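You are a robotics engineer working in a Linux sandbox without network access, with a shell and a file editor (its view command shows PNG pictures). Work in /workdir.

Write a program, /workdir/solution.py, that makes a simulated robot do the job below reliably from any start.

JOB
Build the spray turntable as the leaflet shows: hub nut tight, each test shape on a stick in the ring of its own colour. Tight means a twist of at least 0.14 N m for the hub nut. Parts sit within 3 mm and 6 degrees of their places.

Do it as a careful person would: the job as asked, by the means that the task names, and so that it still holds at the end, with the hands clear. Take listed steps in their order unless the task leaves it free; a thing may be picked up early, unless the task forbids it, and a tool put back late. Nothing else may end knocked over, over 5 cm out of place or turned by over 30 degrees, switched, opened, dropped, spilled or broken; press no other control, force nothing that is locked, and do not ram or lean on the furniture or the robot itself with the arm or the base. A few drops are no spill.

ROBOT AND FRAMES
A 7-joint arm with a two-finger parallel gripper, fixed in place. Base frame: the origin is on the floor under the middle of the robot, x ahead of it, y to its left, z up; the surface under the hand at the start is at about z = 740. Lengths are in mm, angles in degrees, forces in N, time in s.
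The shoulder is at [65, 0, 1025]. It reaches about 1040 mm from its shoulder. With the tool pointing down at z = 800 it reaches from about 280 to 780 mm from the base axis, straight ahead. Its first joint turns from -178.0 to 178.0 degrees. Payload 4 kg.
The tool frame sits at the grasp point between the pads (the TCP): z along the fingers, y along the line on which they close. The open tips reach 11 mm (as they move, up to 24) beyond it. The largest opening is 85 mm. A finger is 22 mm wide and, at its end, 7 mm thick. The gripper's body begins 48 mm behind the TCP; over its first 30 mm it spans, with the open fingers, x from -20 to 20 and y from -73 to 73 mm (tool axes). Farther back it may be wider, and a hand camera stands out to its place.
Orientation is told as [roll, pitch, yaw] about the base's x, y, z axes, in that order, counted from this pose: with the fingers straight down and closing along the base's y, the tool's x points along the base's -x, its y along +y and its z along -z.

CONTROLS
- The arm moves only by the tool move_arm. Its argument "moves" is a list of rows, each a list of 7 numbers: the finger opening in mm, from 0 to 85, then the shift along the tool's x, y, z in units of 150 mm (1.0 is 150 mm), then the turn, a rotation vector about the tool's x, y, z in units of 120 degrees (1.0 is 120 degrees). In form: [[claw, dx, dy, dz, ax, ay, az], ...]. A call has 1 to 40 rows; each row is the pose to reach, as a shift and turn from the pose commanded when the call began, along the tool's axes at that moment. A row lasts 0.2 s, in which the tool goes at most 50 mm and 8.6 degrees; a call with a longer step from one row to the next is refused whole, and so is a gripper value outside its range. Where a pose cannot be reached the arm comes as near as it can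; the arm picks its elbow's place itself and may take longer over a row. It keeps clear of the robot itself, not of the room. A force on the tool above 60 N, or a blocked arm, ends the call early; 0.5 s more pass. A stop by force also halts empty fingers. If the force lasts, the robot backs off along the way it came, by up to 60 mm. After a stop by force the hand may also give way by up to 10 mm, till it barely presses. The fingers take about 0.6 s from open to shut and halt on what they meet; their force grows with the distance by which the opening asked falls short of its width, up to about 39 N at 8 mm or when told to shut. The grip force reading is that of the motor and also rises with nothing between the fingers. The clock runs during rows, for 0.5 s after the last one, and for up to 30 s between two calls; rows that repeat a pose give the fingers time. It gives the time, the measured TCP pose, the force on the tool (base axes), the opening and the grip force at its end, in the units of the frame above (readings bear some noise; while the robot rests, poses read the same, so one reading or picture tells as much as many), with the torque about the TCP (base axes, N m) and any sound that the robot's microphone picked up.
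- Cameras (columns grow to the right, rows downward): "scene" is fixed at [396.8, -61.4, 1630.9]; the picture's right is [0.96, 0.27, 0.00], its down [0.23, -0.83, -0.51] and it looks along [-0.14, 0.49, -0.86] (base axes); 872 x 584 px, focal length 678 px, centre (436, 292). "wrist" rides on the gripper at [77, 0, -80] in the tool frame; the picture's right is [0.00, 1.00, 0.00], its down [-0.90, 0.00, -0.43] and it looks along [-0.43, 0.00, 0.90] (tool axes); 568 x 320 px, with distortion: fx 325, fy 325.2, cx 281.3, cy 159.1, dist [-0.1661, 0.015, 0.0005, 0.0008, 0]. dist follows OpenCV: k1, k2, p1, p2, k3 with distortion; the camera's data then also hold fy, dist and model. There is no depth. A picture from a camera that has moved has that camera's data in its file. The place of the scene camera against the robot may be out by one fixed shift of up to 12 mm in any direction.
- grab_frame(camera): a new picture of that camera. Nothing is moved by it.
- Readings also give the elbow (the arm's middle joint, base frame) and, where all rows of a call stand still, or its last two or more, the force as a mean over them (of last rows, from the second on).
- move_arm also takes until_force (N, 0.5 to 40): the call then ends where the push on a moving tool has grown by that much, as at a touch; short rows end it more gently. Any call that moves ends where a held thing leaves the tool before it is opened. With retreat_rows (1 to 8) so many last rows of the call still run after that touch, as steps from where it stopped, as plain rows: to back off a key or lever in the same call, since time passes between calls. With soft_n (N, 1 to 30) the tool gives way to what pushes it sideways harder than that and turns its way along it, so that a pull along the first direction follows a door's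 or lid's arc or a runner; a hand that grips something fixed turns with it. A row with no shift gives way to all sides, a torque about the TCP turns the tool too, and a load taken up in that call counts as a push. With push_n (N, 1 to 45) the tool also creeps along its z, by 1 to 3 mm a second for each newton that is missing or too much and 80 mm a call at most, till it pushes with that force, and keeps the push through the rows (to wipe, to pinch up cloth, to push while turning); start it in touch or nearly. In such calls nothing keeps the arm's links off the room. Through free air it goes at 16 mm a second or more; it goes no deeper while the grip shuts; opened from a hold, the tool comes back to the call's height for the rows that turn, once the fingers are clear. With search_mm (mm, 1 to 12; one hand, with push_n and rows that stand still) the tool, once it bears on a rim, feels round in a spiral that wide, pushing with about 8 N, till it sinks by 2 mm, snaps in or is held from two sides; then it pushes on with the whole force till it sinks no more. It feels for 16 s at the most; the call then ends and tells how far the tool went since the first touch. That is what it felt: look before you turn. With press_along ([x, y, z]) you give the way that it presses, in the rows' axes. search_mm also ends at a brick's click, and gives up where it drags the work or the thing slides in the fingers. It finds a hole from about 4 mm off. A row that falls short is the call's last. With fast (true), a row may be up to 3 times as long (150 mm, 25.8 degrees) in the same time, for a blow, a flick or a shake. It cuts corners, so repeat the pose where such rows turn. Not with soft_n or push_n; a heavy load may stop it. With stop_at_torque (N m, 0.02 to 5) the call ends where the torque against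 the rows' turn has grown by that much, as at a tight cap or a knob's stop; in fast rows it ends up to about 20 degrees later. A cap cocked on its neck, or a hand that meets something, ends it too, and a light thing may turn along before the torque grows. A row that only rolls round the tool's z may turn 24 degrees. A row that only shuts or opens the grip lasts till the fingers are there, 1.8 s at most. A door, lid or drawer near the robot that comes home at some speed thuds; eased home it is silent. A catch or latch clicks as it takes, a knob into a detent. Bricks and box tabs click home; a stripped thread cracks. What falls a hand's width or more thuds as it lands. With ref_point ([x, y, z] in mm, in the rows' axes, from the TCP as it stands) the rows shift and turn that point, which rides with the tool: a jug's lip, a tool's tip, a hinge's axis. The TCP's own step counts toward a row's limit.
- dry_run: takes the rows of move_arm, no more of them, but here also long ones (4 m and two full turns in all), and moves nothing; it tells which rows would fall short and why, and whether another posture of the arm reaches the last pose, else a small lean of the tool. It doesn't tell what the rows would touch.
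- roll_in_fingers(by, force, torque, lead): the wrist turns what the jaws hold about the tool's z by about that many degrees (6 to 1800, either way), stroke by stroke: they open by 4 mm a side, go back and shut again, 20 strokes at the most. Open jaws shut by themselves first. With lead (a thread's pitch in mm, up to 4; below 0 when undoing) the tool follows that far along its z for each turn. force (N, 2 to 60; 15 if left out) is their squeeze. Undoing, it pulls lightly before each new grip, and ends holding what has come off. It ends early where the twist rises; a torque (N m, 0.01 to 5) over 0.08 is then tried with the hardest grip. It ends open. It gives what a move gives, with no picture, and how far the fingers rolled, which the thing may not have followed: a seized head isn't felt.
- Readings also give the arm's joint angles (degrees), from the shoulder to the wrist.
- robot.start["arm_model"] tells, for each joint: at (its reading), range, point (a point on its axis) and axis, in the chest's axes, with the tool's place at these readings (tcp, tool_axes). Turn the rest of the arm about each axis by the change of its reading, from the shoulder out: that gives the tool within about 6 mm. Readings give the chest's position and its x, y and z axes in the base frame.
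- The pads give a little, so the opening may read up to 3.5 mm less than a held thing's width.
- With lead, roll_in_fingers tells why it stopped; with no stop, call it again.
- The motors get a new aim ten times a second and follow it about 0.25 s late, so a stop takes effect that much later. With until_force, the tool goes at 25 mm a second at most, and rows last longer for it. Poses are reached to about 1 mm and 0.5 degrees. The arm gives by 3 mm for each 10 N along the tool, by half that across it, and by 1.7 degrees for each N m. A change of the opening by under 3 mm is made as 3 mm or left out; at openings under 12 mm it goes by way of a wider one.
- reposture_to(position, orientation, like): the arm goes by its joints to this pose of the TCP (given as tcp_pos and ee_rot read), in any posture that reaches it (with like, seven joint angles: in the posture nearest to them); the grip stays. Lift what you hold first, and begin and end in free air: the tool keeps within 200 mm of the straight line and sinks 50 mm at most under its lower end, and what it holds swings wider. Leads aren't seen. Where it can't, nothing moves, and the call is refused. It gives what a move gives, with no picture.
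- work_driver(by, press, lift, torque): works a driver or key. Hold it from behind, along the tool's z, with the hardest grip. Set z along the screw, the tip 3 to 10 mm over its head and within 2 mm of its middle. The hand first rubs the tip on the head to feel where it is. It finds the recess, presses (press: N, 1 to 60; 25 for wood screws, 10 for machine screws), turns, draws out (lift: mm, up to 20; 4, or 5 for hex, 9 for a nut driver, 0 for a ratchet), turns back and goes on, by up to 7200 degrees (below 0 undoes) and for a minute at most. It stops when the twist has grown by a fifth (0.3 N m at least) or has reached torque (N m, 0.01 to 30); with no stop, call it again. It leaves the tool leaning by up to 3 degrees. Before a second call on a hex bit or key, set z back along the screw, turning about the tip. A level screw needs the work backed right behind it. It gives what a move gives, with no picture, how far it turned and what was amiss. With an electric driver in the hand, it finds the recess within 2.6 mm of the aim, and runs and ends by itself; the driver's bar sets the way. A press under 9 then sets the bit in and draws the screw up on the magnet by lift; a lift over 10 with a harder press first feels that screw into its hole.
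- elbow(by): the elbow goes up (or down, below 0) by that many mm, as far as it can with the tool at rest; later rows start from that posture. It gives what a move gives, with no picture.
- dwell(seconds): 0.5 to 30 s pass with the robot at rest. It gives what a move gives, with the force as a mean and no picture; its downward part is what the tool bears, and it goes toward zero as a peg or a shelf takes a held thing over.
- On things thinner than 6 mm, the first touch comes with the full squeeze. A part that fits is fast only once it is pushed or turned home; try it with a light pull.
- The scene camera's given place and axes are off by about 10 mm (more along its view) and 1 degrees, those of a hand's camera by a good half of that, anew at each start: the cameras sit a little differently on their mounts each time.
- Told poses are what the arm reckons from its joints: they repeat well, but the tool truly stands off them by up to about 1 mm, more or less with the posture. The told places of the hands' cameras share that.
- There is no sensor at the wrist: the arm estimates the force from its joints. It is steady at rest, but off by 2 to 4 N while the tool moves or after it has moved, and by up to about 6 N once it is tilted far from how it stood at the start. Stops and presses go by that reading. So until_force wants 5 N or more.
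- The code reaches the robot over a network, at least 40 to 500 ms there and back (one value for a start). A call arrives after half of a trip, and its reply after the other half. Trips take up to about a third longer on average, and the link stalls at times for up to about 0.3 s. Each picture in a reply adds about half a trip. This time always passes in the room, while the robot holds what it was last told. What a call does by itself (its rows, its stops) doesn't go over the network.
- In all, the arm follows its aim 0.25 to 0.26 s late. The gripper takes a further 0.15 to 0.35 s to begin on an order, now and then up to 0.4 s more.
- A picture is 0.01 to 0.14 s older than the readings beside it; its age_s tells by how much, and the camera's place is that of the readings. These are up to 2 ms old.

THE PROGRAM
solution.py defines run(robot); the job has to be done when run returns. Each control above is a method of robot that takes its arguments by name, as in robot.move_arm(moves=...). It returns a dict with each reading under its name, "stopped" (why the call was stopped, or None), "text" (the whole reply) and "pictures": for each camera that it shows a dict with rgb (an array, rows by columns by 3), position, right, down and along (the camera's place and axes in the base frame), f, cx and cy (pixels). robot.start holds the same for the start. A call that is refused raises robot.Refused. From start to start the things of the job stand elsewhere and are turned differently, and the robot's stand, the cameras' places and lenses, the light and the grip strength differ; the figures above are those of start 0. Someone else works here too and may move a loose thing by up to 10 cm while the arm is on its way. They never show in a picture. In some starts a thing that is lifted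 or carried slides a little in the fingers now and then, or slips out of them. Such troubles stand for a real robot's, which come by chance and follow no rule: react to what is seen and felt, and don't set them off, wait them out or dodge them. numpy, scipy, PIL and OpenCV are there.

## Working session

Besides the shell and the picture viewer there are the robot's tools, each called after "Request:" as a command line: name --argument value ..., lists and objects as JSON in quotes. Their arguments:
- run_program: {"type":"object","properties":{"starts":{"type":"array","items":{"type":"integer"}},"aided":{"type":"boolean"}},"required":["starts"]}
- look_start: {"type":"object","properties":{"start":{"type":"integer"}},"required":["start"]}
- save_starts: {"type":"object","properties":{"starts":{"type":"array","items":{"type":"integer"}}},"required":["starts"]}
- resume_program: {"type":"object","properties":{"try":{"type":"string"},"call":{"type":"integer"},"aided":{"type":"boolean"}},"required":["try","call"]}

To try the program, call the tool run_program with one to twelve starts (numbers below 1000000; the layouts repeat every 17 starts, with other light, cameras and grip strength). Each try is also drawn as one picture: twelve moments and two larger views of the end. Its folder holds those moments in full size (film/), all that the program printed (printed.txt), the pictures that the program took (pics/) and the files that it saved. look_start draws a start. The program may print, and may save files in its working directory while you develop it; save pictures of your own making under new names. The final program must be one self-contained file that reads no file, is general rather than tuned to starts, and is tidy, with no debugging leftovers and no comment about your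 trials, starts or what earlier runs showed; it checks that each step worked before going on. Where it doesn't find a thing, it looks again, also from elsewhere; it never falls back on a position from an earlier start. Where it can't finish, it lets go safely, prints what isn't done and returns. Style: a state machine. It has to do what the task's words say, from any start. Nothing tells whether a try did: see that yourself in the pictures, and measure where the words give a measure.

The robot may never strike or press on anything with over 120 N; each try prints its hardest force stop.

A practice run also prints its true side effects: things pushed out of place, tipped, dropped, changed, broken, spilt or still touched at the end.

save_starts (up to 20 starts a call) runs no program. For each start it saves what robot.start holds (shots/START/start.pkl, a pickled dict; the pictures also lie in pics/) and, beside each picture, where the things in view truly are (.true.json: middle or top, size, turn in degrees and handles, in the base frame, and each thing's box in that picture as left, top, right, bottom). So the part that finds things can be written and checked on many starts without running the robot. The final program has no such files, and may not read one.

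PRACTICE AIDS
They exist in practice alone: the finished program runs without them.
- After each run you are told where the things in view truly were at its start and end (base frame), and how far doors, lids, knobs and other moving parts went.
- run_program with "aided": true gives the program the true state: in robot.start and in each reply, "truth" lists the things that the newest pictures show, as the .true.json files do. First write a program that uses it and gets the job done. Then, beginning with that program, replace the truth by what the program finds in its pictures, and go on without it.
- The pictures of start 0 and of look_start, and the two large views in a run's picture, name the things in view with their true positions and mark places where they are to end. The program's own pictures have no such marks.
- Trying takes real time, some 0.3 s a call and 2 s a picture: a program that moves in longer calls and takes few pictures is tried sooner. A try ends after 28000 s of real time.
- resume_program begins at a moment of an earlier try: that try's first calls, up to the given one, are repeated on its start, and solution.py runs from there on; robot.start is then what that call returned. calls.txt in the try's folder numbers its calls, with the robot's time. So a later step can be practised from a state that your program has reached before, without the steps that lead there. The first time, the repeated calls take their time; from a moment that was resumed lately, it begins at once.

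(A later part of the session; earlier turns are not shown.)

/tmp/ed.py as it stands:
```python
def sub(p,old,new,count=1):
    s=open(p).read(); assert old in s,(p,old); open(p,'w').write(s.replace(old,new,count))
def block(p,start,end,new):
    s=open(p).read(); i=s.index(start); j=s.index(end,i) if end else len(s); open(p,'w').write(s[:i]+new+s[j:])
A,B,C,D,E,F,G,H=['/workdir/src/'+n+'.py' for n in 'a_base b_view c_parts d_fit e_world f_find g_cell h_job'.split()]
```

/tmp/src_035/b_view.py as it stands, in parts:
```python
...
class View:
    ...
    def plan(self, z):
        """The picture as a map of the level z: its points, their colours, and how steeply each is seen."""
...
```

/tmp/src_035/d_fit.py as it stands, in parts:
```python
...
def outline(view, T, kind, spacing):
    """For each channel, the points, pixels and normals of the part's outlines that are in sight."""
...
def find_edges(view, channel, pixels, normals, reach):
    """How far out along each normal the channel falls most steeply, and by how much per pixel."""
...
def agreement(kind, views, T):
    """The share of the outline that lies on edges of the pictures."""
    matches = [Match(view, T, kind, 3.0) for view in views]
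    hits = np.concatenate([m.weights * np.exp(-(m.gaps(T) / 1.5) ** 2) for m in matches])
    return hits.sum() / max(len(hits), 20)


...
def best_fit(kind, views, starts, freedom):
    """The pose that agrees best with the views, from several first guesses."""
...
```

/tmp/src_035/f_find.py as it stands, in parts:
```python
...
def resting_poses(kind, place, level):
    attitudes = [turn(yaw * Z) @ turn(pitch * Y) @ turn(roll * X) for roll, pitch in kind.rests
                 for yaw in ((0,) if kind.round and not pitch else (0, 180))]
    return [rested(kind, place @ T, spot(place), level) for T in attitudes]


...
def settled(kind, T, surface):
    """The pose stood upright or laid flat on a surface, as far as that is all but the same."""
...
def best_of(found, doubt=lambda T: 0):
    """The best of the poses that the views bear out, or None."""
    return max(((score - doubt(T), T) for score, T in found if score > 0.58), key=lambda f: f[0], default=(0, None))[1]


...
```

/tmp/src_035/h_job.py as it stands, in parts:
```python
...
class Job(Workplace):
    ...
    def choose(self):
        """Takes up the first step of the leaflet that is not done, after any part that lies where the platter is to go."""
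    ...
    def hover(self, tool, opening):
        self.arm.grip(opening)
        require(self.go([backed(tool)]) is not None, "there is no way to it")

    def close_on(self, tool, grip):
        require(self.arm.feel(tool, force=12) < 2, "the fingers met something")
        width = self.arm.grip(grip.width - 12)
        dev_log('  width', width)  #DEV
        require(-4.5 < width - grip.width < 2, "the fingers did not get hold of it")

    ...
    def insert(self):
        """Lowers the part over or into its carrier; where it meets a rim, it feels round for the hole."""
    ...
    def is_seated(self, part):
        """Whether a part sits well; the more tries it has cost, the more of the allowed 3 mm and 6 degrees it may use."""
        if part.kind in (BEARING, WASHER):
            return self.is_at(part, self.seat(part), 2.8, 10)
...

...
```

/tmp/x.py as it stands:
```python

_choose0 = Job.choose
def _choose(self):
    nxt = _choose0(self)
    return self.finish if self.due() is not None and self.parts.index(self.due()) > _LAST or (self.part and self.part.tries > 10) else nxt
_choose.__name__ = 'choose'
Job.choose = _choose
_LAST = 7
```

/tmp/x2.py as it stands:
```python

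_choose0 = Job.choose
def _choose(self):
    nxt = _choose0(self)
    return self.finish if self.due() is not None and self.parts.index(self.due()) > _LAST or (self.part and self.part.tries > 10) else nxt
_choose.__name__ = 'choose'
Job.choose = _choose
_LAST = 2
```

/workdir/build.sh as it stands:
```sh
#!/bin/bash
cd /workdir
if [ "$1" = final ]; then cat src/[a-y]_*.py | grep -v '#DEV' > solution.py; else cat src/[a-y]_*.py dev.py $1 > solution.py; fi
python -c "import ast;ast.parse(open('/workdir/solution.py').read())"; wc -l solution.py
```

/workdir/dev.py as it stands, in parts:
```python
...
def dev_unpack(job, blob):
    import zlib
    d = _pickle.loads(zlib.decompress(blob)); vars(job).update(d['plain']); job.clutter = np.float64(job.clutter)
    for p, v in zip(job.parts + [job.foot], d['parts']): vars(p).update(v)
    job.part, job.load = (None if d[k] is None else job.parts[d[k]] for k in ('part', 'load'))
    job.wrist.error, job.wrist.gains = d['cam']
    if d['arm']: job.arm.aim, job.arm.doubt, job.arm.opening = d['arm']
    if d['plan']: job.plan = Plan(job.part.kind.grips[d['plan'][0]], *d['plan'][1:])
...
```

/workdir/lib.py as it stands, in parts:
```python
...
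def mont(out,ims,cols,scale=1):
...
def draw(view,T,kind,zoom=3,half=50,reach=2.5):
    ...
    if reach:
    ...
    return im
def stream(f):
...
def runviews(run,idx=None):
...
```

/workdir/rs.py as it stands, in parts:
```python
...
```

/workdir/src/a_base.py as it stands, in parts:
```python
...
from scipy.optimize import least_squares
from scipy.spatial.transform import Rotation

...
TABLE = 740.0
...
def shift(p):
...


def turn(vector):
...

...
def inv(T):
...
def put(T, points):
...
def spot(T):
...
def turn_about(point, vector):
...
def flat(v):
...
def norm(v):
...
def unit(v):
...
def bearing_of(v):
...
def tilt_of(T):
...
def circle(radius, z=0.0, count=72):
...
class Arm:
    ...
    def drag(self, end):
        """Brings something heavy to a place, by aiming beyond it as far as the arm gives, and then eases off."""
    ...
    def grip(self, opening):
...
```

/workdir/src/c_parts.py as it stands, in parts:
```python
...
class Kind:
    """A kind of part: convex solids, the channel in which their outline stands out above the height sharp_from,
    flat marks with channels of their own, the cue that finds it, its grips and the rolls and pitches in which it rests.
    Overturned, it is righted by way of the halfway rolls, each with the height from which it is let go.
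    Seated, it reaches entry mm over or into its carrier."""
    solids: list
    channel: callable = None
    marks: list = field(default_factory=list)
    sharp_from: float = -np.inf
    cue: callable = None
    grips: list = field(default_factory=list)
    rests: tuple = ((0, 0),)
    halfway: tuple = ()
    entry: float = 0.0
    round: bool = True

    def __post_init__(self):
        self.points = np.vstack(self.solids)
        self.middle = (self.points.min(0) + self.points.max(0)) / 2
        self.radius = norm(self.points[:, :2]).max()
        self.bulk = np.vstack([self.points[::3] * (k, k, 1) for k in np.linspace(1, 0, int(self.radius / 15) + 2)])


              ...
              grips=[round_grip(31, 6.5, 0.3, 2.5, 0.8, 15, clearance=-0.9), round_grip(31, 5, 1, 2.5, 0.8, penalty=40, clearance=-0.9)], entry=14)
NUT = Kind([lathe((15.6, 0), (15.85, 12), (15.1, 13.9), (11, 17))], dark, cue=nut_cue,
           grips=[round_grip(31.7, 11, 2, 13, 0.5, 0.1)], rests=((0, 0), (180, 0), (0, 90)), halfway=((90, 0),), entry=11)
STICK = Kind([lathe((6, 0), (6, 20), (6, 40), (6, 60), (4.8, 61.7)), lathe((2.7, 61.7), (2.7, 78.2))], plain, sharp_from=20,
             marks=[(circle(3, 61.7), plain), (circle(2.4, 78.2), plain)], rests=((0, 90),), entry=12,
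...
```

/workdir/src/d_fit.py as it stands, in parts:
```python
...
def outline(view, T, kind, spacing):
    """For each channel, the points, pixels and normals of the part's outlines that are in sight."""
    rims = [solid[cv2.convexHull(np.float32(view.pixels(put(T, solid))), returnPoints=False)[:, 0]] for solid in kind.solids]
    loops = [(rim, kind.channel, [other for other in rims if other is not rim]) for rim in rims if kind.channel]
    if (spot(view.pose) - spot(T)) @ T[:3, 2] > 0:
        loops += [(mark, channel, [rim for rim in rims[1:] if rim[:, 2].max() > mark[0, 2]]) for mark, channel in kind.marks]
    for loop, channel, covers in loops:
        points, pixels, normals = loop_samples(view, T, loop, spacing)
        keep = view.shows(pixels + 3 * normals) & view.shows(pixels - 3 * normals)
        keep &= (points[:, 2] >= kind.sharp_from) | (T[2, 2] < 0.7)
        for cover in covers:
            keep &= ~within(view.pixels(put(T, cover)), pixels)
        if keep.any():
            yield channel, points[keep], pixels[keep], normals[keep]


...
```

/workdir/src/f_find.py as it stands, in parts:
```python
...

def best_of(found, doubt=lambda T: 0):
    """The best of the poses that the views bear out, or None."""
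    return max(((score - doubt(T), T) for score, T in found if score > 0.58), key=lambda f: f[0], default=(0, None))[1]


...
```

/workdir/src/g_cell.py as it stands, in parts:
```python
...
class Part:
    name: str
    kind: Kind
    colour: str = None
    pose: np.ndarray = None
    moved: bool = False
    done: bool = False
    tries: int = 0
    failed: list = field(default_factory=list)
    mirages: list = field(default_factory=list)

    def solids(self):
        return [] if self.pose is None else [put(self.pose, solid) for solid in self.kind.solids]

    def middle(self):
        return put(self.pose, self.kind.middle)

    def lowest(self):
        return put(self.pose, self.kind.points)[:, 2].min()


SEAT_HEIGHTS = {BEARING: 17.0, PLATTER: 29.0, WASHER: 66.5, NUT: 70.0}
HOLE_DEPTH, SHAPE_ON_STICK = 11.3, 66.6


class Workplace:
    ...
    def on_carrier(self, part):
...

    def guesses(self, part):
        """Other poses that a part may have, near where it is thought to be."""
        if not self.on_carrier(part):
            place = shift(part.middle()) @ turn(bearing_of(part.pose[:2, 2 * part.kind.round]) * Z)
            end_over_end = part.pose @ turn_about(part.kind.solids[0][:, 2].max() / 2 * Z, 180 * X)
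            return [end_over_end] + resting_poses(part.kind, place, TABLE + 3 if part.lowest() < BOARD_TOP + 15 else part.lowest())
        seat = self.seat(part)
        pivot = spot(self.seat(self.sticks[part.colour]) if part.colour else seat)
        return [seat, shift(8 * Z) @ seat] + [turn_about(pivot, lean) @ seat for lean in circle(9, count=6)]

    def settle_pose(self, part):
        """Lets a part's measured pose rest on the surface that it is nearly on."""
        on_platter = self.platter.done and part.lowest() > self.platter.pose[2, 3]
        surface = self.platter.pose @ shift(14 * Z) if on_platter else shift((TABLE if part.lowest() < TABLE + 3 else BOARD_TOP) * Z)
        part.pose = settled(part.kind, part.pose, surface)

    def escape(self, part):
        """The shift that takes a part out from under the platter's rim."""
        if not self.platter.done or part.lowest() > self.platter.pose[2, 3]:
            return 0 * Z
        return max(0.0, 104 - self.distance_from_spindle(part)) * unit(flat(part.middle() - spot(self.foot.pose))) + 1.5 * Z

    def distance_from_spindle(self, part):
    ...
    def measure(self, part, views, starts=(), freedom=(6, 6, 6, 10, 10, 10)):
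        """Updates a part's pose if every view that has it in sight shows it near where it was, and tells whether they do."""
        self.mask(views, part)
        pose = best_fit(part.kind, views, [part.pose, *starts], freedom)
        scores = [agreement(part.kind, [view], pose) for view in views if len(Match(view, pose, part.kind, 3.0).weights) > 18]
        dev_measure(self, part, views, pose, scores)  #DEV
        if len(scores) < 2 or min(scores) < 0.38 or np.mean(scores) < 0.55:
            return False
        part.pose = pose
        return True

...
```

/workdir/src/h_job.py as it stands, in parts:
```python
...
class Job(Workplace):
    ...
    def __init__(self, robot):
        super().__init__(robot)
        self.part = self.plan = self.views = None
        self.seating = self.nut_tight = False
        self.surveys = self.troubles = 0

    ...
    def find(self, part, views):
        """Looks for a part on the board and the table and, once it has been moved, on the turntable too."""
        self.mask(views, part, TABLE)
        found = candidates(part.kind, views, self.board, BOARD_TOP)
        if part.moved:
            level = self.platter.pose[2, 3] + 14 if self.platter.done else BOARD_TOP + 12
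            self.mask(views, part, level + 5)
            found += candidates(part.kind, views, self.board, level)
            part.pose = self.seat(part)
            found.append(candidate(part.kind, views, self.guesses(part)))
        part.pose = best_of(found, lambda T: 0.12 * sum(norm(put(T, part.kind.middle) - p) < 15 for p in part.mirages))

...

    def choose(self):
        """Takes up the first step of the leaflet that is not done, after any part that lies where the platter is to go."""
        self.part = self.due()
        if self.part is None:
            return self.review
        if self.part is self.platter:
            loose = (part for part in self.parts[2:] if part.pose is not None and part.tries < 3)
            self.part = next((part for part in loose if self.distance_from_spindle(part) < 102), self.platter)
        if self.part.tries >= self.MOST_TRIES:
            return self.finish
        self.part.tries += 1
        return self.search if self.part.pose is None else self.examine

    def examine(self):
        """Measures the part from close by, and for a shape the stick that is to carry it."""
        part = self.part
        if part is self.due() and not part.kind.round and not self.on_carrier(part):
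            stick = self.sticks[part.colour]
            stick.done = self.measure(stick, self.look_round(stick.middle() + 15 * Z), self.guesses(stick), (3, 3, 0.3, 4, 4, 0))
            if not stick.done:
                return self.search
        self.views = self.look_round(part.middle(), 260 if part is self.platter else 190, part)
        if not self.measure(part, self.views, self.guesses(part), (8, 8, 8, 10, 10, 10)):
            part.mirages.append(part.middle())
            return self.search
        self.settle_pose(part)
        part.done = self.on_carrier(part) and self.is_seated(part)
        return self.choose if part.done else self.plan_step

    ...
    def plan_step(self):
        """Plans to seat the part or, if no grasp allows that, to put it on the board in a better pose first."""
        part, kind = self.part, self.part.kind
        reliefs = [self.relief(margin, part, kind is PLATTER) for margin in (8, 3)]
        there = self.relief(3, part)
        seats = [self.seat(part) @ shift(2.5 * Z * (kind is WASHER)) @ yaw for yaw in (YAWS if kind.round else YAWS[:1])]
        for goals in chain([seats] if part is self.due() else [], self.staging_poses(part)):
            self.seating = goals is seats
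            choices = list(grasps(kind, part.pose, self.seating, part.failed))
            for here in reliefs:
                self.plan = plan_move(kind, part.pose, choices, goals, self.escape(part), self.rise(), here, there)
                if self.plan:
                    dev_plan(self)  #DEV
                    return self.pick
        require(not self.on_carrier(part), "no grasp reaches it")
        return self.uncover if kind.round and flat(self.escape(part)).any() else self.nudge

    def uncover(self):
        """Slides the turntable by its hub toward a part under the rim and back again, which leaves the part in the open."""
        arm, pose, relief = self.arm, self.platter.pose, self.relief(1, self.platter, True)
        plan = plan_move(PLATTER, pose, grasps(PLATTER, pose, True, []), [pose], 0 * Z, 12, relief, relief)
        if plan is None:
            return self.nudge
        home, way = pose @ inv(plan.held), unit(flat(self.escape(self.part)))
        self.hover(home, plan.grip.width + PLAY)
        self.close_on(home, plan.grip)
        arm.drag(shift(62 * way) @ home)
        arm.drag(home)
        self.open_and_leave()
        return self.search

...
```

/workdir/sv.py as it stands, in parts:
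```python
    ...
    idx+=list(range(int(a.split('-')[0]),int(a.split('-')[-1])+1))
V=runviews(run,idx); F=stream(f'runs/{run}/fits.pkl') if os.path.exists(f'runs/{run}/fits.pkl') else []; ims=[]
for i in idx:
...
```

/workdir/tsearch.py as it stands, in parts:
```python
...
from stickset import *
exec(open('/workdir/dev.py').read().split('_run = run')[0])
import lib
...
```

```bash
cd /workdir; python - <<'E'
from lib import *
ims=[]
for run,idx in (('036_start3',(236,237,238)),('036_start11',(84,85,86)),('036_start12',(99,100,101))):
    V=runviews(run,idx); ims+=[V[i].rgb for i in idx]
mont('v/a.png',ims,3,0.75)
E
sed -n 130,160p runs/036_start12/log.txt | cut -c1-220
```

```text
[828] PLAN_STEP stick for the blue ring  (view 70)
  plan seat w 12 lean 0 > 2 hold [ 0. -0. -0.]
[828] PICK stick for the blue ring  (view 70)
  measure stick for the blue ring [688.1  57.1 785. ] tilt 0.3 yaw -87.1 0.67 0.75 0.79 0.76 err [ 0.1 -0.9  0. ] tilt 0 yaw -90.0
  width 11.8
[841] CARRY stick for the blue ring  (view 71)
  DROP at row 4 of 19 [684.2, 88.9, 916.0]
  STOP the held thing left the tool ['joint angles: [7.1, 50.2, -2.4, 52.6, 2.0, 77.1, -3.0]'] to [650.5 344.5 862.9] (array([-1.5, -1.6,  0. ]), np.float64(-150.12387339157308))
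TROUBLE the arm was stopped on its way
[845] RECOVER stick for the blue ring  (view 71)
[848] SEARCH stick for the blue ring  (view 71)
  elbow [-35.6, 66.1, -59.1, 68.4, 2.6, 59.6, 6.6] > [-18.6, 53.5, -14.6, 69.3, -41.1, 68.6, 33.6] 2.8999999999999773 [-0.3  0.5  0.4] None
  elbow [-53.9, 54.7, -46.2, 126.4, -97.4, 28.3, 129.9] > [-34.1, 44.4, -16.6, 127.1, -98.0, 52.2, 124.7] 2.3999999999999773 [0. 0. 0.] None
  elbow [107.0, 48.7, 39.6, 128.6, 98.6, 35.4, -128.3] > [85.5, 42.7, 8.8, 127.8, 98.8, 57.6, -123.8] 2.2999999999999545 [-0.1 -0.1 -0.1] None
  still stick for the green ring 0.7818119814093111
  stock cam [ 0.6  1.8 -3.5 -0.1 -0.4 -0.3] foot [608.1 299.7 745.3] leaflet [-100.1  223.9   -5.3] missing []
[923] CHOOSE stick for the blue ring  (view 83)
[923] EXAMINE stick for the blue ring  (view 83)
  measure stick for the blue ring [687.7  56.9 785.4] tilt 0.2 yaw -89.3 0.76 0.84 0.77 err [-0.3 -1.1  0.4] tilt 0 yaw -111.0
[970] PLAN_STEP stick for the blue ring  (view 86)
  plan seat w 12 lean 0 > 2 hold [ 0. -0. -0.]
[970] PICK stick for the blue ring  (view 86)
  measure stick for the blue ring [687.6  57.  785.4] tilt 0.1 yaw -89.1 0.76 0.84 0.77 0.74 err [-0.4 -1.   0.4] tilt 0 yaw -111.0
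  width 11.8
[989] CARRY stick for the blue ring  (view 87)
  STOP stopped in row 5: the held thing left the tool; the commanded pose is now the measured one ['joint angles: [-5.0, 53.5, -29.4, 51.9, 23.8, 79.6, 42.1]'] to [650.8 344.9 863.3] (array([-1.7, -1.7,  0. ]), np.float6
TROUBLE the arm was stopped on its way
[991] RECOVER stick for the blue ring  (view 87)
[994] SEARCH stick for the blue ring  (view 87)
  elbow [-38.7, 76.4, -80.0, 67.5, 27.6, 63.7, -9.1] > [-19.9, 54.1, -17.8, 68.7, -38.2, 67.8, 31.8] 3.800000000000182 [0.1 0.  0.2] None
  elbow [-56.9, 57.9, -51.6, 126.4, -98.0, 23.0, 131.8] > [-33.0, 44.1, -15.1, 127.2, -98.1, 53.4, 124.5] 2.5 [ 0.  -0.1  0.1] None
```

View /workdir/v/a.png

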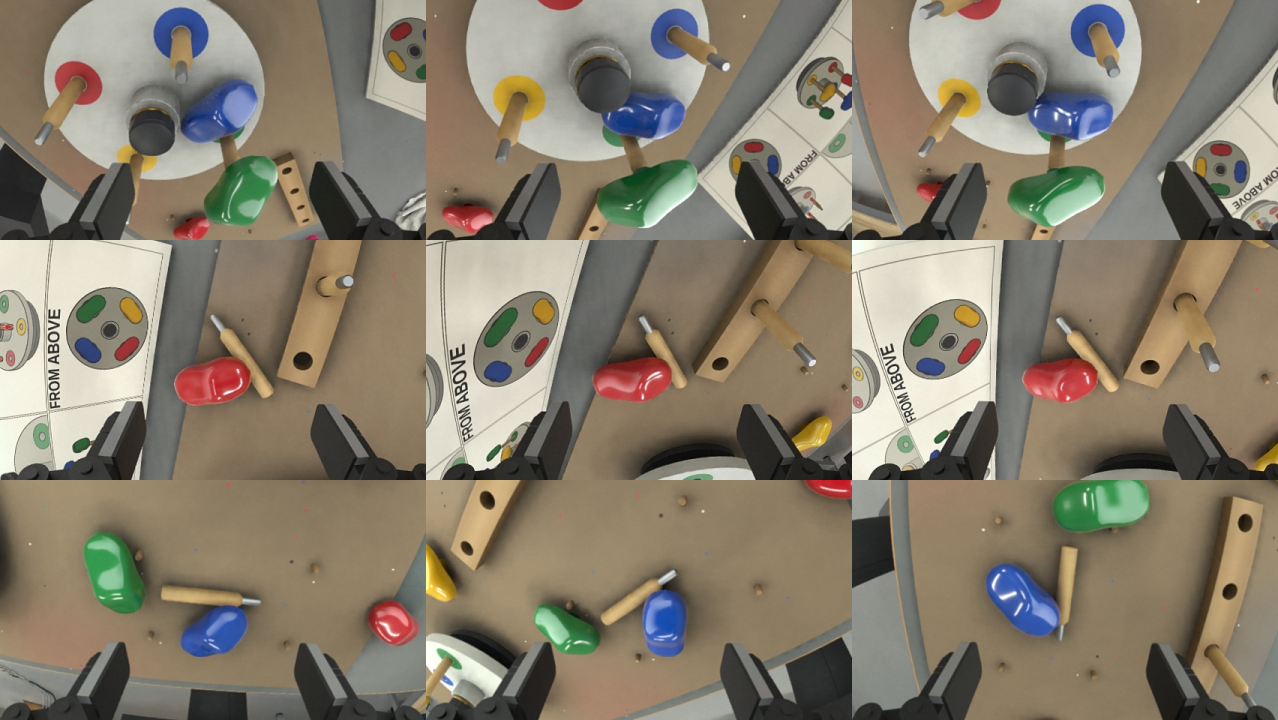

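```bash
cd /workdir; python - <<'E'
exec(open('/tmp/ed.py').read())
sub(H,'''        self.seating = self.nut_tight = False
''','''        self.errands = []
        self.in_turn = self.seating = self.nut_tight = False
''')
block(H,"    def choose(self):","        if self.part.tries >= self.MOST_TRIES",'''    def choose(self):
        """Takes up the first step of the leaflet that is not done, after the errands: parts that have to be put aside."""
        if self.due() is None:
            return self.review
        if self.due() is self.platter and not self.errands:
            loose = (part for part in self.parts[2:] if part.pose is not None and part.tries < 3)
            self.errands = [part for part in loose if self.distance_from_spindle(part) < 102]
        self.in_turn = not self.errands
        self.part = self.due() if self.in_turn else self.errands.pop(0)
''')
sub(H,"if part is self.due() and not part.kind.round and not self.on_carrier(part):","if self.in_turn and not part.kind.round and not self.on_carrier(part):")
sub(H,"part.done = self.on_carrier(part) and self.is_seated(part)","part.done = self.in_turn and self.on_carrier(part) and self.is_seated(part)")
sub(H,"chain([seats] if part is self.due() else [], ","chain([seats] if self.in_turn else [], ")
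sub(H,'''        return self.uncover if kind.round and flat(self.escape(part)).any() else self.nudge
''','''        return self.uncover if kind.round and flat(self.escape(part)).any() else self.make_room

    def make_room(self):
        """Has the nearest part that may keep the hand from this one put aside; a seated one only if this lies on the platter."""
        def gap(other):
            return cKDTree(put(other.pose, other.kind.bulk)[:, :2]).query(put(part.pose, part.kind.bulk)[:, :2])[0].min()

        def movable(other):
            on_top = other.colour and not (other.kind is STICK and self.shapes[other.colour].done)
            return other is not part and other.pose is not None and (not other.done or on_top and self.on_platter(part))

        part = self.part
        near = [other for other in self.parts if movable(other) and gap(other) < 40 and other.asides < 2]
        if not near:
            return self.nudge
        other = min(near, key=lambda other: gap(other) + 20 * other.asides)
        other.asides, other.done = other.asides + 1, False
        self.errands[:0] = [other, part]
        return self.choose
''')
sub(H,'''        if plan is None:
            return self.nudge
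''','''        if plan is None:
            return self.make_room
''')
sub(H,'''        home, way = pose @ inv(plan.held), unit(flat(self.escape(self.part)))
        self.hover(home, plan.grip.width + PLAY)
        self.close_on(home, plan.grip)
        arm.drag(shift(62 * way) @ home)
        arm.drag(home)
''','''        tool, way = pose @ inv(plan.held), unit(flat(self.escape(self.part)))
        self.hover(tool, plan.grip.width + PLAY)
        self.close_on(tool, plan.grip)
        arm.drag(shift(62 * way) @ tool)
        arm.drag(tool)
''')
sub(G,"    tries: int = 0\n","    tries: int = 0\n    asides: int = 0\n")
sub(G,'''        on_platter = self.platter.done and part.lowest() > self.platter.pose[2, 3]
        surface = self.platter.pose @ shift(14 * Z) if on_platter else shift((TABLE if part.lowest() < TABLE + 3 else BOARD_TOP) * Z)
        part.pose = settled(part.kind, part.pose, surface)
''','''        ground = shift((TABLE if part.lowest() < TABLE + 3 else BOARD_TOP) * Z)
        part.pose = settled(part.kind, part.pose, self.platter.pose @ shift(14 * Z) if self.on_platter(part) else ground)
''')
sub(G,"if not self.platter.done or part.lowest() > self.platter.pose[2, 3]:","if not self.platter.done or self.on_platter(part):")
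sub(G,"    def guesses(self, part):",'''    def on_platter(self, part):
        return self.platter.done and part.lowest() > self.platter.pose[2, 3]

    def guesses(self, part):''')
sub(A,"from scipy.spatial.transform","from scipy.spatial import cKDTree\nfrom scipy.spatial.transform")
E
grep -n "measure hub nut\|TROUBLE\|DROP\|stock" runs/036_start6/log.txt | cut -c1-220 | head -30
```

```text
5:  stock cam [-0.8  5.4 -0.8  0.3  0.1 -0.2] foot [359.1 571.1 746.8] leaflet [113.8 247.5  -6.8] missing []
63:  measure hub nut [177.6 656.8 755.6] tilt 0.3 yaw 102.0 0.94 0.90 0.97 err [ 0.6 -0.2  1.6] tilt 0 yaw 5.0
67:  measure hub nut [177.6 656.7 755.6] tilt 0.3 yaw 102.4 0.94 0.89 0.97 0.94 err [ 0.6 -0.3  1.6] tilt 0 yaw 5.0
70:  DROP at row 6 of 13 [299.0, 599.2, 864.6]
72:TROUBLE the arm was stopped on its way
76:  stock cam [-0.8  5.4 -0.8  0.3  0.1 -0.2] foot [359.2 570.9 746.8] leaflet [113.9 247.7  -6.8] missing []
79:  measure hub nut [864.  301.2 758. ] tilt 108.3 yaw -127.7 0.11 0.09 0.09 err [ 606.  -304.8    4. ] tilt 180 yaw 109.0
83:  stock cam [-0.8  5.4 -0.8  0.3  0.1 -0.2] foot [359.3 570.8 746.8] leaflet [113.7 247.8  -6.8] missing []
87:  measure hub nut [258.3 606.  759.6] tilt 4.0 yaw -12.7 0.50 0.46 0.43 err [ 0.3 -0.   5.6] tilt 180 yaw 109.0
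91:  stock cam [-0.8  5.4 -0.8  0.3  0.1 -0.2] foot [359.2 570.9 746.8] leaflet [113.8 247.8  -6.8] missing ['hub nut']
96:  stock cam [-0.8  5.4 -0.8  0.3  0.1 -0.2] foot [359.2 570.9 746.8] leaflet [113.7 247.7  -6.8] missing []
99:  measure hub nut [865.9 292.1 747.3] tilt 112.3 yaw -127.5 0.06 0.10 0.00 err [ 607.9 -313.9   -6.7] tilt 180 yaw 109.0
103:  stock cam [-0.8  5.4 -0.8  0.3  0.1 -0.2] foot [359.3 571.  746.8] leaflet [113.8 247.6  -6.8] missing []
107:  measure hub nut [258.8 605.8 755.1] tilt 173.2 yaw 118.9 0.49 0.45 0.44 err [ 0.8 -0.2  1.1] tilt 180 yaw 109.0
111:  stock cam [-0.8  5.4 -0.8  0.3  0.1 -0.2] foot [359.2 571.  746.8] leaflet [113.8 247.8  -6.8] missing ['hub nut']
116:  stock cam [-0.8  5.4 -0.8  0.3  0.1 -0.2] foot [359.2 570.9 746.8] leaflet [113.8 247.8  -6.8] missing []
119:  measure hub nut [867.5 296.5 746.8] tilt 104.1 yaw -125.2 0.12 0.09 0.09 err [ 609.5 -309.5   -7.2] tilt 180 yaw 109.0
123:  stock cam [-0.8  5.4 -0.8  0.3  0.1 -0.2] foot [359.2 571.  746.8] leaflet [113.6 247.7  -6.8] missing []
127:  measure hub nut [258.3 605.9 759.7] tilt 5.5 yaw 159.2 0.50 0.48 0.43 err [ 0.3 -0.1  5.7] tilt 180 yaw 109.0
131:  stock cam [-0.8  5.4 -0.8  0.3  0.1 -0.2] foot [359.2 570.9 746.8] leaflet [113.7 247.8  -6.8] missing ['hub nut']
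136:  stock cam [-0.8  5.4 -0.8  0.3  0.1 -0.2] foot [359.4 570.9 746.8] leaflet [113.8 247.6  -6.8] missing []
139:  measure hub nut [867.9 295.5 744.7] tilt 111.3 yaw 84.7 0.06 0.11 0.01 err [ 609.9 -310.5   -9.3] tilt 180 yaw 109.0
143:  stock cam [-0.8  5.4 -0.8  0.3  0.1 -0.2] foot [359.3 570.9 746.8] leaflet [113.6 247.7  -6.8] missing []
147:  measure hub nut [258.2 606.  759.7] tilt 4.3 yaw -22.0 0.52 0.48 0.44 err [ 0.2 -0.   5.7] tilt 180 yaw 109.0
151:  stock cam [-0.8  5.4 -0.8  0.3  0.1 -0.2] foot [359.2 571.  746.8] leaflet [113.7 247.8  -6.8] missing ['hub nut']
156:  stock cam [-0.8  5.4 -0.8  0.3  0.1 -0.2] foot [359.3 570.8 746.8] leaflet [113.7 247.7  -6.8] missing []
159:  measure hub nut [867.3 296.5 750.2] tilt 102.9 yaw -121.4 0.09 0.07 0.09 err [ 609.3 -309.5   -3.8] tilt 180 yaw 109.0
163:  stock cam [-0.8  5.4 -0.8  0.3  0.1 -0.2] foot [359.3 570.9 746.8] leaflet [113.7 247.7  -6.8] missing []
166:  measure hub nut [792.7 263.  759.4] tilt 91.1 yaw -53.2 0.08 0.12 0.09 err [ 534.7 -343.     5.4] tilt 180 yaw 109.0
170:  stock cam [-0.8  5.4 -0.8  0.3  0.1 -0.2] foot [359.2 570.8 746.8] leaflet [113.8 247.8  -6.8] missing ['hub nut']
```

```bash
cd /workdir; sed -n 84,88p runs/036_start6/log.txt | cut -c1-150; python - <<'E'
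from lib import *
F=[f for f in stream('runs/036_start6/fits.pkl') if f[1]=='hub nut' and f[0]=='measure']
for f in F[2:6]: print(f[2],put(f[3],NUT.middle))
f=F[3]; V=runviews('036_start6',f[2]); ims=[]
Tt=shift((258,606,754.5))@turn(180*X)@shift(-NUT.middle)
for i in f[2]: ims.append(draw(V[i],Tt,NUT,4,45,0))
for i in f[2]: ims.append(draw(V[i],Tt,NUT,4,45)); print(agreement(NUT,[V[i]],Tt))
mont('v/a.png',ims,3)
E
```

```text
[555] CHOOSE hub nut  (view 70)
[555] EXAMINE hub nut  (view 70)
  elbow [49.0, 44.6, -36.4, 99.4, 59.4, 27.7, 52.0] > [64.7, 39.2, -10.8, 100.1, 20.5, 17.3, 83.6] 3.0 [-0.2  0.   0.1] None
  measure hub nut [258.3 606.  759.6] tilt 4.0 yaw -12.7 0.50 0.46 0.43 err [ 0.3 -0.   5.6] tilt 180 yaw 109.0
[603] SEARCH hub nut  (view 73)
[55, 56, 57] [864.05 301.25 758.02]
[70, 71, 72] [258.32 605.98 759.58]
[97, 98, 99] [865.85 292.11 747.27]
[112, 113, 114] [258.82 605.84 755.13]
0.38785882770537683
0.26721065240389064
0.32479614329610285
```

View /workdir/v/a.png

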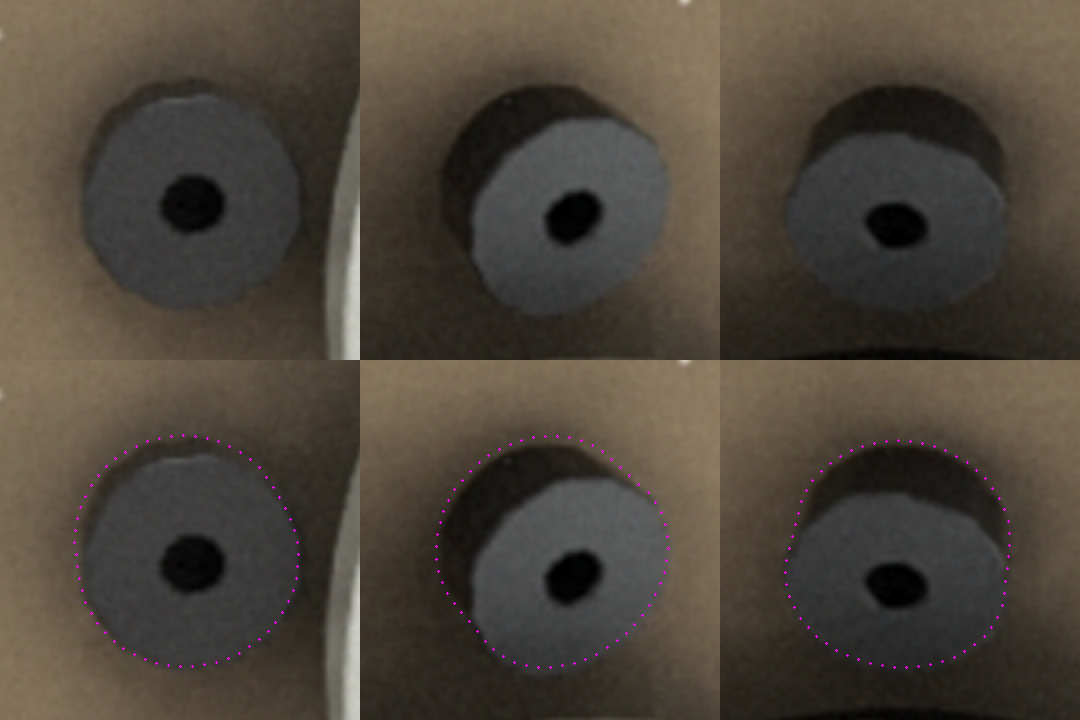

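```bash
cd /workdir; python - <<'E'
exec(open('/tmp/ed.py').read())
sub(D,'''    if (spot(view.pose) - spot(T)) @ T[:3, 2] > 0:
        loops += [(mark, channel, [rim for rim in rims[1:] if rim[:, 2].max() > mark[0, 2]]) for mark, channel in kind.marks]
''','''    marks = kind.marks if (spot(view.pose) - spot(T)) @ T[:3, 2] > 0 else kind.marks_below
    loops += [(mark, channel, [rim for rim in rims[1:] if rim[:, 2].max() > mark[0, 2]]) for mark, channel in marks]
''')
sub(C,"    marks: list = field(default_factory=list)\n","    marks: list = field(default_factory=list)\n    marks_below: list = field(default_factory=list)\n")
sub(C,"    flat marks with channels of their own, the cue that finds it, its grips and the rolls and pitches in which it rests.","    flat marks above and below with channels of their own, the cue that finds it, its grips and the rolls and pitches it rests in.")
sub(C,"dark, cue=nut_cue,\n","dark, cue=nut_cue,\n           marks_below=[(circle(15.6), plain), (circle(4.5), dark)],\n")
E
cat > /tmp/t.py <<'E'
import sys; sys.path.insert(0,'/workdir')
from tsearch import *
for run in sorted(glob.glob('runs/03[016]_start*')):
    run=run[5:]
    try: F=[f for f in stream(f'runs/{run}/fits.pkl') if f[1]=='hub nut' and f[0]=='measure']
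    except Exception: continue
    n=0
    for f in F:
        V=list(runviews(run,f[2]).values()); t=[t for t in V[-1].truth or [] if t['name']=='hub nut']
        if not t or t[0]['tilt']<20 or norm(put(f[3],NUT.middle)-t[0]['centre'])>20: continue
        place=shift(put(f[3],NUT.middle))@turn(bearing_of(f[3][:2,2])*Z)
        T=best_fit(NUT,V,[f[3],f[3]@turn_about(8.5*Z,180*X)]+resting_poses(NUT,place,743 if t[0]['centre'][2]<775 else 789),(8,8,8,10,10,10))
        print(run,f[2],put(T,NUT.middle)-t[0]['centre'],'%.0f/%d'%(tilt_of(T),t[0]['tilt']),np.array([agreement(NUT,[v],T) for v in V]),'was',np.array([agreement(NUT,[v],f[3]) for v in V]),flush=True)
        n+=1
        if n>2: break
E
OMP_NUM_THREADS=1 timeout 550 python /tmp/t.py
```

```text
031_start2 [39, 40, 41] [ 0.5 -0.8 -0.8] 25/23 [0.9 0.9 0.8] was [0.9 0.9 0.8]
031_start2 [39, 40, 41, 42] [ 0.6 -0.8 -0.6] 25/23 [0.9 0.9 0.8 0.8] was [0.9 0.9 0.8 0.8]
031_start8 [49, 50, 51] [-0.5  0.  -0.4] 87/87 [0.9 1.  0.8] was [0.8 1.  0.8]
031_start8 [49, 50, 51, 52] [-0.5  0.1 -0.2] 87/87 [0.8 0.9 0.8 0.6] was [0.8 0.9 0.8 0.6]
036_start6 [70, 71, 72] [ 0.4 -0.1  1.4] 178/180 [0.6 0.6 0.5] was [0.5 0.5 0.4]
036_start6 [112, 113, 114] [ 0.5 -0.2  1.1] 179/180 [0.6 0.6 0.5] was [0.6 0.5 0.4]
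036_start6 [154, 155, 156] [ 0.4 -0.1  1.4] 178/180 [0.6 0.6 0.5] was [0.5 0.5 0.4]
```

```bash
cd /workdir; cat > /tmp/t.py <<'E'
import sys; sys.path.insert(0,'/workdir')
from lib import *
V=list(runviews('036_start6',[70,71,72]).values())
Tt=shift((258,606,754.5))@turn(180*X)@shift(-NUT.middle)
T=best_fit(NUT,V,[Tt],(8,8,8,10,10,10)); ims=[draw(v,T,NUT,4,45) for v in V]
for v in V:
    for ch,pts,px,n in outline(v,T,NUT,3):
        o,s=find_edges(v,ch,px,n,3); print(ch.__name__,len(o),'off',np.round(o[::max(1,len(o)//16)],1),'str',np.round(s[::max(1,len(o)//16)]).astype(int))
mont('v/a.png',ims,3)
E
python /tmp/t.py
```

```text
dark 59 off [ 2.2  2.6 -4.6  1.6 -4.6  0.8 -0.2 -0.   0.6 -0.1 -0.5 -0.7 -0.1  0.1 -0.9 -0.1  1.2 -4.9 -4.6  2. ] str [ 0  0  0  2  0  4  5  7  9  7  7  8 10 10  7  7  2  0  0  2]
plain 56 off [-0.4 -0.2 -0.7 -0.4  1.3  0.8  0.8  0.4  0.   0.6  0.1  1.7 -0.7 -0.1  0.2  0.7 -0.9 -0.8 -1. ] str [ 7  7  7  4  3  3  6  6  9  8  7  8  7  6 13 10  3  5  7]
dark 16 off [ 0.3  0.3  0.  -0.4 -0.6 -0.4 -0.4 -0.3 -0.2 -0.6 -0.6 -0.5 -0.3 -0.2  0.   0.1] str [18 17 17 17 18 15 15 15 16 17 18 16 17 18 17 17]
dark 59 off [-0.2  0.2 -1.2 -4.9  2.3 -4.9 -4.9 -4.9 -0.2 -1.1 -0.6 -0.  -0.3 -0.3 -0.5 -1.1 -1.6 -0.3  0.4  0.4] str [ 3  3  1  0  0  0  0  0  0  4  6  9 13 14 14 14 15 10  7  4]
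plain 51 off [ 0.   0.9  0.6 -0.2  0.1  0.9 -0.1 -0.6 -0.4 -1.5  1.   0.5  0.1 -0.4  0.4  0.3 -0.8] str [ 4  6  5 12 18 17 18 19 19 18 10  8  5  5  4  2  4]
dark 14 off [-0.1 -0.1  0.1  0.3  0.1 -0.5 -0.6 -1.  -1.  -0.8 -0.4 -0.3 -0.7 -0.6] str [18 19 21 24 26 26 26 27 27 26 23 21 18 20]
dark 60 off [ 0.4  1.1 -4.6 -2.6  2.5 -4.9 -4.9 -4.9 -4.6 -0.   1.9 -0.  -1.5 -0.7  0.   0.3  0.4  0.4  0.2  0. ] str [ 4  1  0  0  0  0  0  0  0  1  2  4  8 12 13 12 14 11  8  9]
plain 52 off [-0.1 -1.2 -0.7 -1.  -0.8 -0.4  1.1 -0.5  0.5  0.3 -0.5 -0.4  0.6  1.   0.   0.4 -0.2 -0.2] str [ 3  4  5  4  2  2  6  9 11 12 13 11 12  6  2  3  4  3]
dark 15 off [-1.5 -1.4 -1.5 -1.7 -1.2 -0.2 -0.  -0.1 -0.2 -0.1 -0.   0.1 -0.  -0.9 -1.4] str [16 16 16 19 16 16 18 20 21 20 20 18 16 13 15]
```

View /workdir/v/a.png

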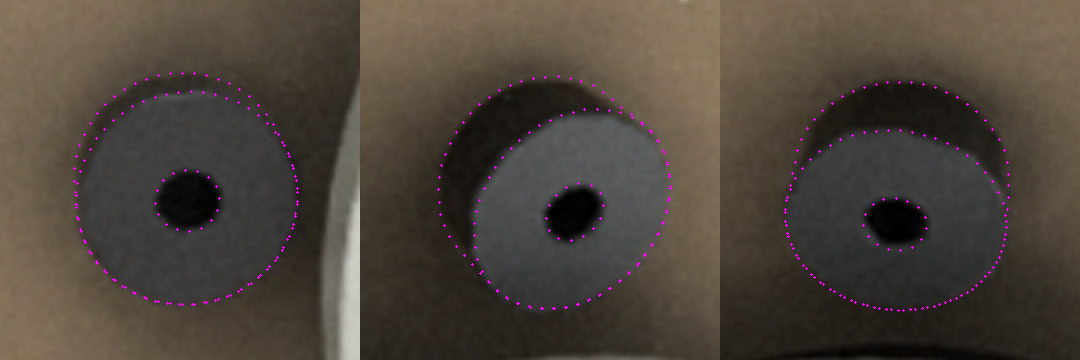

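```bash
cd /workdir; python - <<'E'
exec(open('/tmp/ed.py').read())
sub(C,"(circle(4.5), dark)","(circle(4.25), dark)")
sub(G,'''        """Updates a part's pose if every view that has it in sight shows it near where it was, and tells whether they do."""''',
'''        """Updates a part's pose if every view that has it in sight shows it near where it was, and tells whether they do.
        Less is asked where it has been sighted again and again."""''')
sub(G,'''        if len(scores) < 2 or min(scores) < 0.38 or np.mean(scores) < 0.55:
''','''        patience = 0.05 * min(part.misses_at(pose), 2)
        if len(scores) < 2 or min(scores) < 0.38 - patience or np.mean(scores) < 0.55 - patience:
''')
sub(G,'''        return put(self.pose, self.kind.points)[:, 2].min()
''','''        return put(self.pose, self.kind.points)[:, 2].min()

    def misses_at(self, pose):
        """How often a close look has failed to bear the part out at this place."""
        return sum(norm(put(pose, self.kind.middle) - place) < 15 for place in self.misses)
''')
sub(G,"    mirages: list","    misses: list")
sub(H,"part.mirages.append(","part.misses.append(")
sub(H,"        part.pose = best_of(found, lambda T: 0.12 * sum(norm(put(T, part.kind.middle) - p) < 15 for p in part.mirages))",
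"        part.pose = best_of(found, 0.58 - 0.03 * min(part.tries, 4), lambda T: 0.12 * part.misses_at(T))")
sub(F,"def best_of(found, doubt=lambda T: 0):","def best_of(found, least=0.58, doubt=lambda T: 0):")
sub(F,"if score > 0.58)","if score > least)")
sub('/workdir/dev.py',"for p, v in zip(job.parts + [job.foot], d['parts']): vars(p).update(v)","for p, v in zip(job.parts + [job.foot], d['parts']): vars(p).update({k.replace('mirages', 'misses'): x for k, x in v.items()})")
E
for r in 036_start3 036_start6 036_start11 036_start12; do python rs.py $r | tr ' ' '\n' | awk -F'[:/]' '{printf "%s ", $0} NR>52{exit}' | tail -c 330; echo; done; grep -n "\] SEARCH\|\] CHOOSE" runs/036_start3/log.txt | awk -F'[][]' '$2>2150 && $2<2400'; grep -n "^.* 23[0-9][0-9]\.[0-9] s" runs/036_start3/calls.txt | head -3
```

```text
267:car/4 271:sea/4 300:cho/4 313:sea/4 348:cho/4 363:car/4 365:ins/4 386:cho/4 408:car/5 411:ins/5 432:cho/5 451:car/6 456:sea/6 490:cho/6 504:car/6 506:ins/6 521:cho/6 533:car/7 535:ins/7 550:cho/7 572:car/8 577:sea/8 607:cho/8 644:sea/8 679:cho/8 699:car/8 707:cho/8 726:car/8 728:ins/8 743:cho/8 762:car/9 766:sea/9 793:cho/9 
130:car/3 134:sea/3 161:cho/3 167:sea/3 195:cho/3 202:sea/3 230:cho/3 230:sea/3 258:cho/3 264:sea/3 292:cho/3 299:sea/3 327:cho/3 327:sea/3 355:cho/3 361:sea/3 389:cho/3 396:sea/3 424:cho/3 424:sea/3 452:cho/3 458:sea/3 486:cho/3 493:sea/3 521:cho/3 521:sea/3 549:cho/3 555:sea/3 583:cho/3 589:sea/3 617:cho/3 617:sea/3 645:cho/3 
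240:car/4 255:sea/4 282:cho/4 290:sea/4 318:cho/4 326:sea/4 354:cho/4 362:sea/4 389:cho/4 397:sea/4 424:cho/4 432:sea/4 460:cho/4 468:sea/4 495:cho/4 503:sea/4 531:cho/4 539:sea/4 566:cho/4 574:sea/4 602:cho/4 610:sea/4 637:cho/4 645:sea/4 673:cho/4 681:sea/4 709:cho/4 717:sea/4 744:cho/4 752:sea/4 780:cho/4 788:sea/4 815:cho/4 
255:sea/5 284:cho/5 298:car/5 301:sea/5 330:cho/5 338:sea/5 368:cho/5 376:sea/5 405:cho/5 414:sea/5 445:cho/5 453:sea/5 482:cho/5 490:sea/5 518:cho/5 526:sea/5 555:cho/5 563:sea/5 591:cho/5 599:sea/5 627:cho/5 635:sea/5 663:cho/5 671:sea/5 699:cho/5 707:sea/5 735:cho/5 743:sea/5 771:cho/5 779:sea/5 807:cho/5 815:sea/5 843:cho/5 
408:[2153] CHOOSE green shape  (view 214)
422:[2211] SEARCH blue shape  (view 221)
429:[2276] CHOOSE blue shape  (view 233)
438:[2370] SEARCH blue shape  (view 239)
794:794 2306.1 s move_arm
795:795 2306.2 s grab_frame
796:796 2311.4 s move_arm
```

```bash
cd /workdir; sed 's/_LAST = 7/_LAST = 4/' /tmp/x.py > /tmp/x2.py; python rs.py 036_start11 282 /tmp/x2.py
```

```text
1901 solution.py
```

Request:
resume_program --try "036_start11" --call 282 --aided true

```text
start 11: the program ran to its end; ended at 1539 s after 227 calls; force stops 0; side effects: none; picture: runs/041_start11/film.png
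truly, at the start (base frame, mm): thrust bearing middle [319.0, 439.0, 751.0], turned 2.0 degrees; platter middle [535.0, 539.0, 764.0], turned -97.0 degrees; washer middle [380.0, 585.0, 755.0], turned -90.0 degrees; holding stick middle [588.0, 163.0, 785.0], turned -90.0 degrees; test shape middle [650.0, 199.0, 763.0], turned 33.0 degrees; holding stick middle [588.0, 108.0, 785.0], turned -90.0 degrees; test shape middle [401.0, 219.0, 763.0], turned 88.0 degrees; holding stick middle [588.0, 53.0, 785.0], turned -90.0 degrees; test shape middle [473.0, -67.0, 763.0], turned 67.0 degrees; holding stick middle [588.0, -2.0, 785.0], turned -90.0 degrees; test shape middle [424.0, 65.0, 763.0], turned -75.0 degrees; hub nut middle [364.0, 715.0, 754.0], turned 98.0 degrees; turntable foot middle [508.0, 350.0, 786.0], turned -90.0 degrees; turntable board middle [498.0, 350.0, 750.0], turned -90.0 degrees; turntable leaflet middle [810.0, 310.0, 873.0], turned -90.0 degrees
truly, at the end (base frame, mm): platter middle [508.0, 350.0, 793.0], turned -91.0 degrees; washer middle [508.0, 349.0, 814.0], turned 131.0 degrees; holding stick middle [551.0, 307.0, 819.0], turned -23.0 degrees; test shape middle [398.0, 483.0, 763.0], turned 160.0 degrees; holding stick middle [588.0, 108.0, 785.0], turned -90.0 degrees; test shape middle [401.0, 219.0, 763.0], turned 88.0 degrees; holding stick middle [588.0, 53.0, 785.0], turned -90.0 degrees; test shape middle [473.0, -67.0, 763.0], turned 67.0 degrees; holding stick middle [588.0, -2.0, 785.0], turned -90.0 degrees; test shape middle [424.0, 65.0, 763.0], turned -75.0 degrees; hub nut middle [508.0, 350.0, 824.0], turned -4.0 degrees; turntable board middle [498.0, 350.0, 750.0], turned -90.0 degrees; turntable leaflet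 middle [810.0, 310.0, 873.0], turned -90.0 degrees
truly, parts that move: brown carton right wall turns from 90 (shut) to 0 (open) degrees: 2 at the start, 2 to 2 on the way, 2 at the end; brown carton back top flap turns from 90 (shut) to 0 (open) degrees: 0 at the start, 0 to 0 on the way, 0 at the end; brown carton right top flap turns from 90 (shut) to 0 (open) degrees: -0 at the start, -0 to -0 on the way, -0 at the end; brown carton right bottom flap turns from 90 (shut) to 0 (open) degrees: -0 at the start, -0 to -0 on the way, -0 at the end; brown carton back bottom flap turns from 90 (shut) to 0 (open) degrees: 0 at the start, 0 to 0 on the way, 0 at the end
stick for the green ring: the fingers did not get hold of it
Not done: stick for the blue ring, stick for the red ring, stick for the yellow ring, green shape, blue shape, red shape, yellow shape
```

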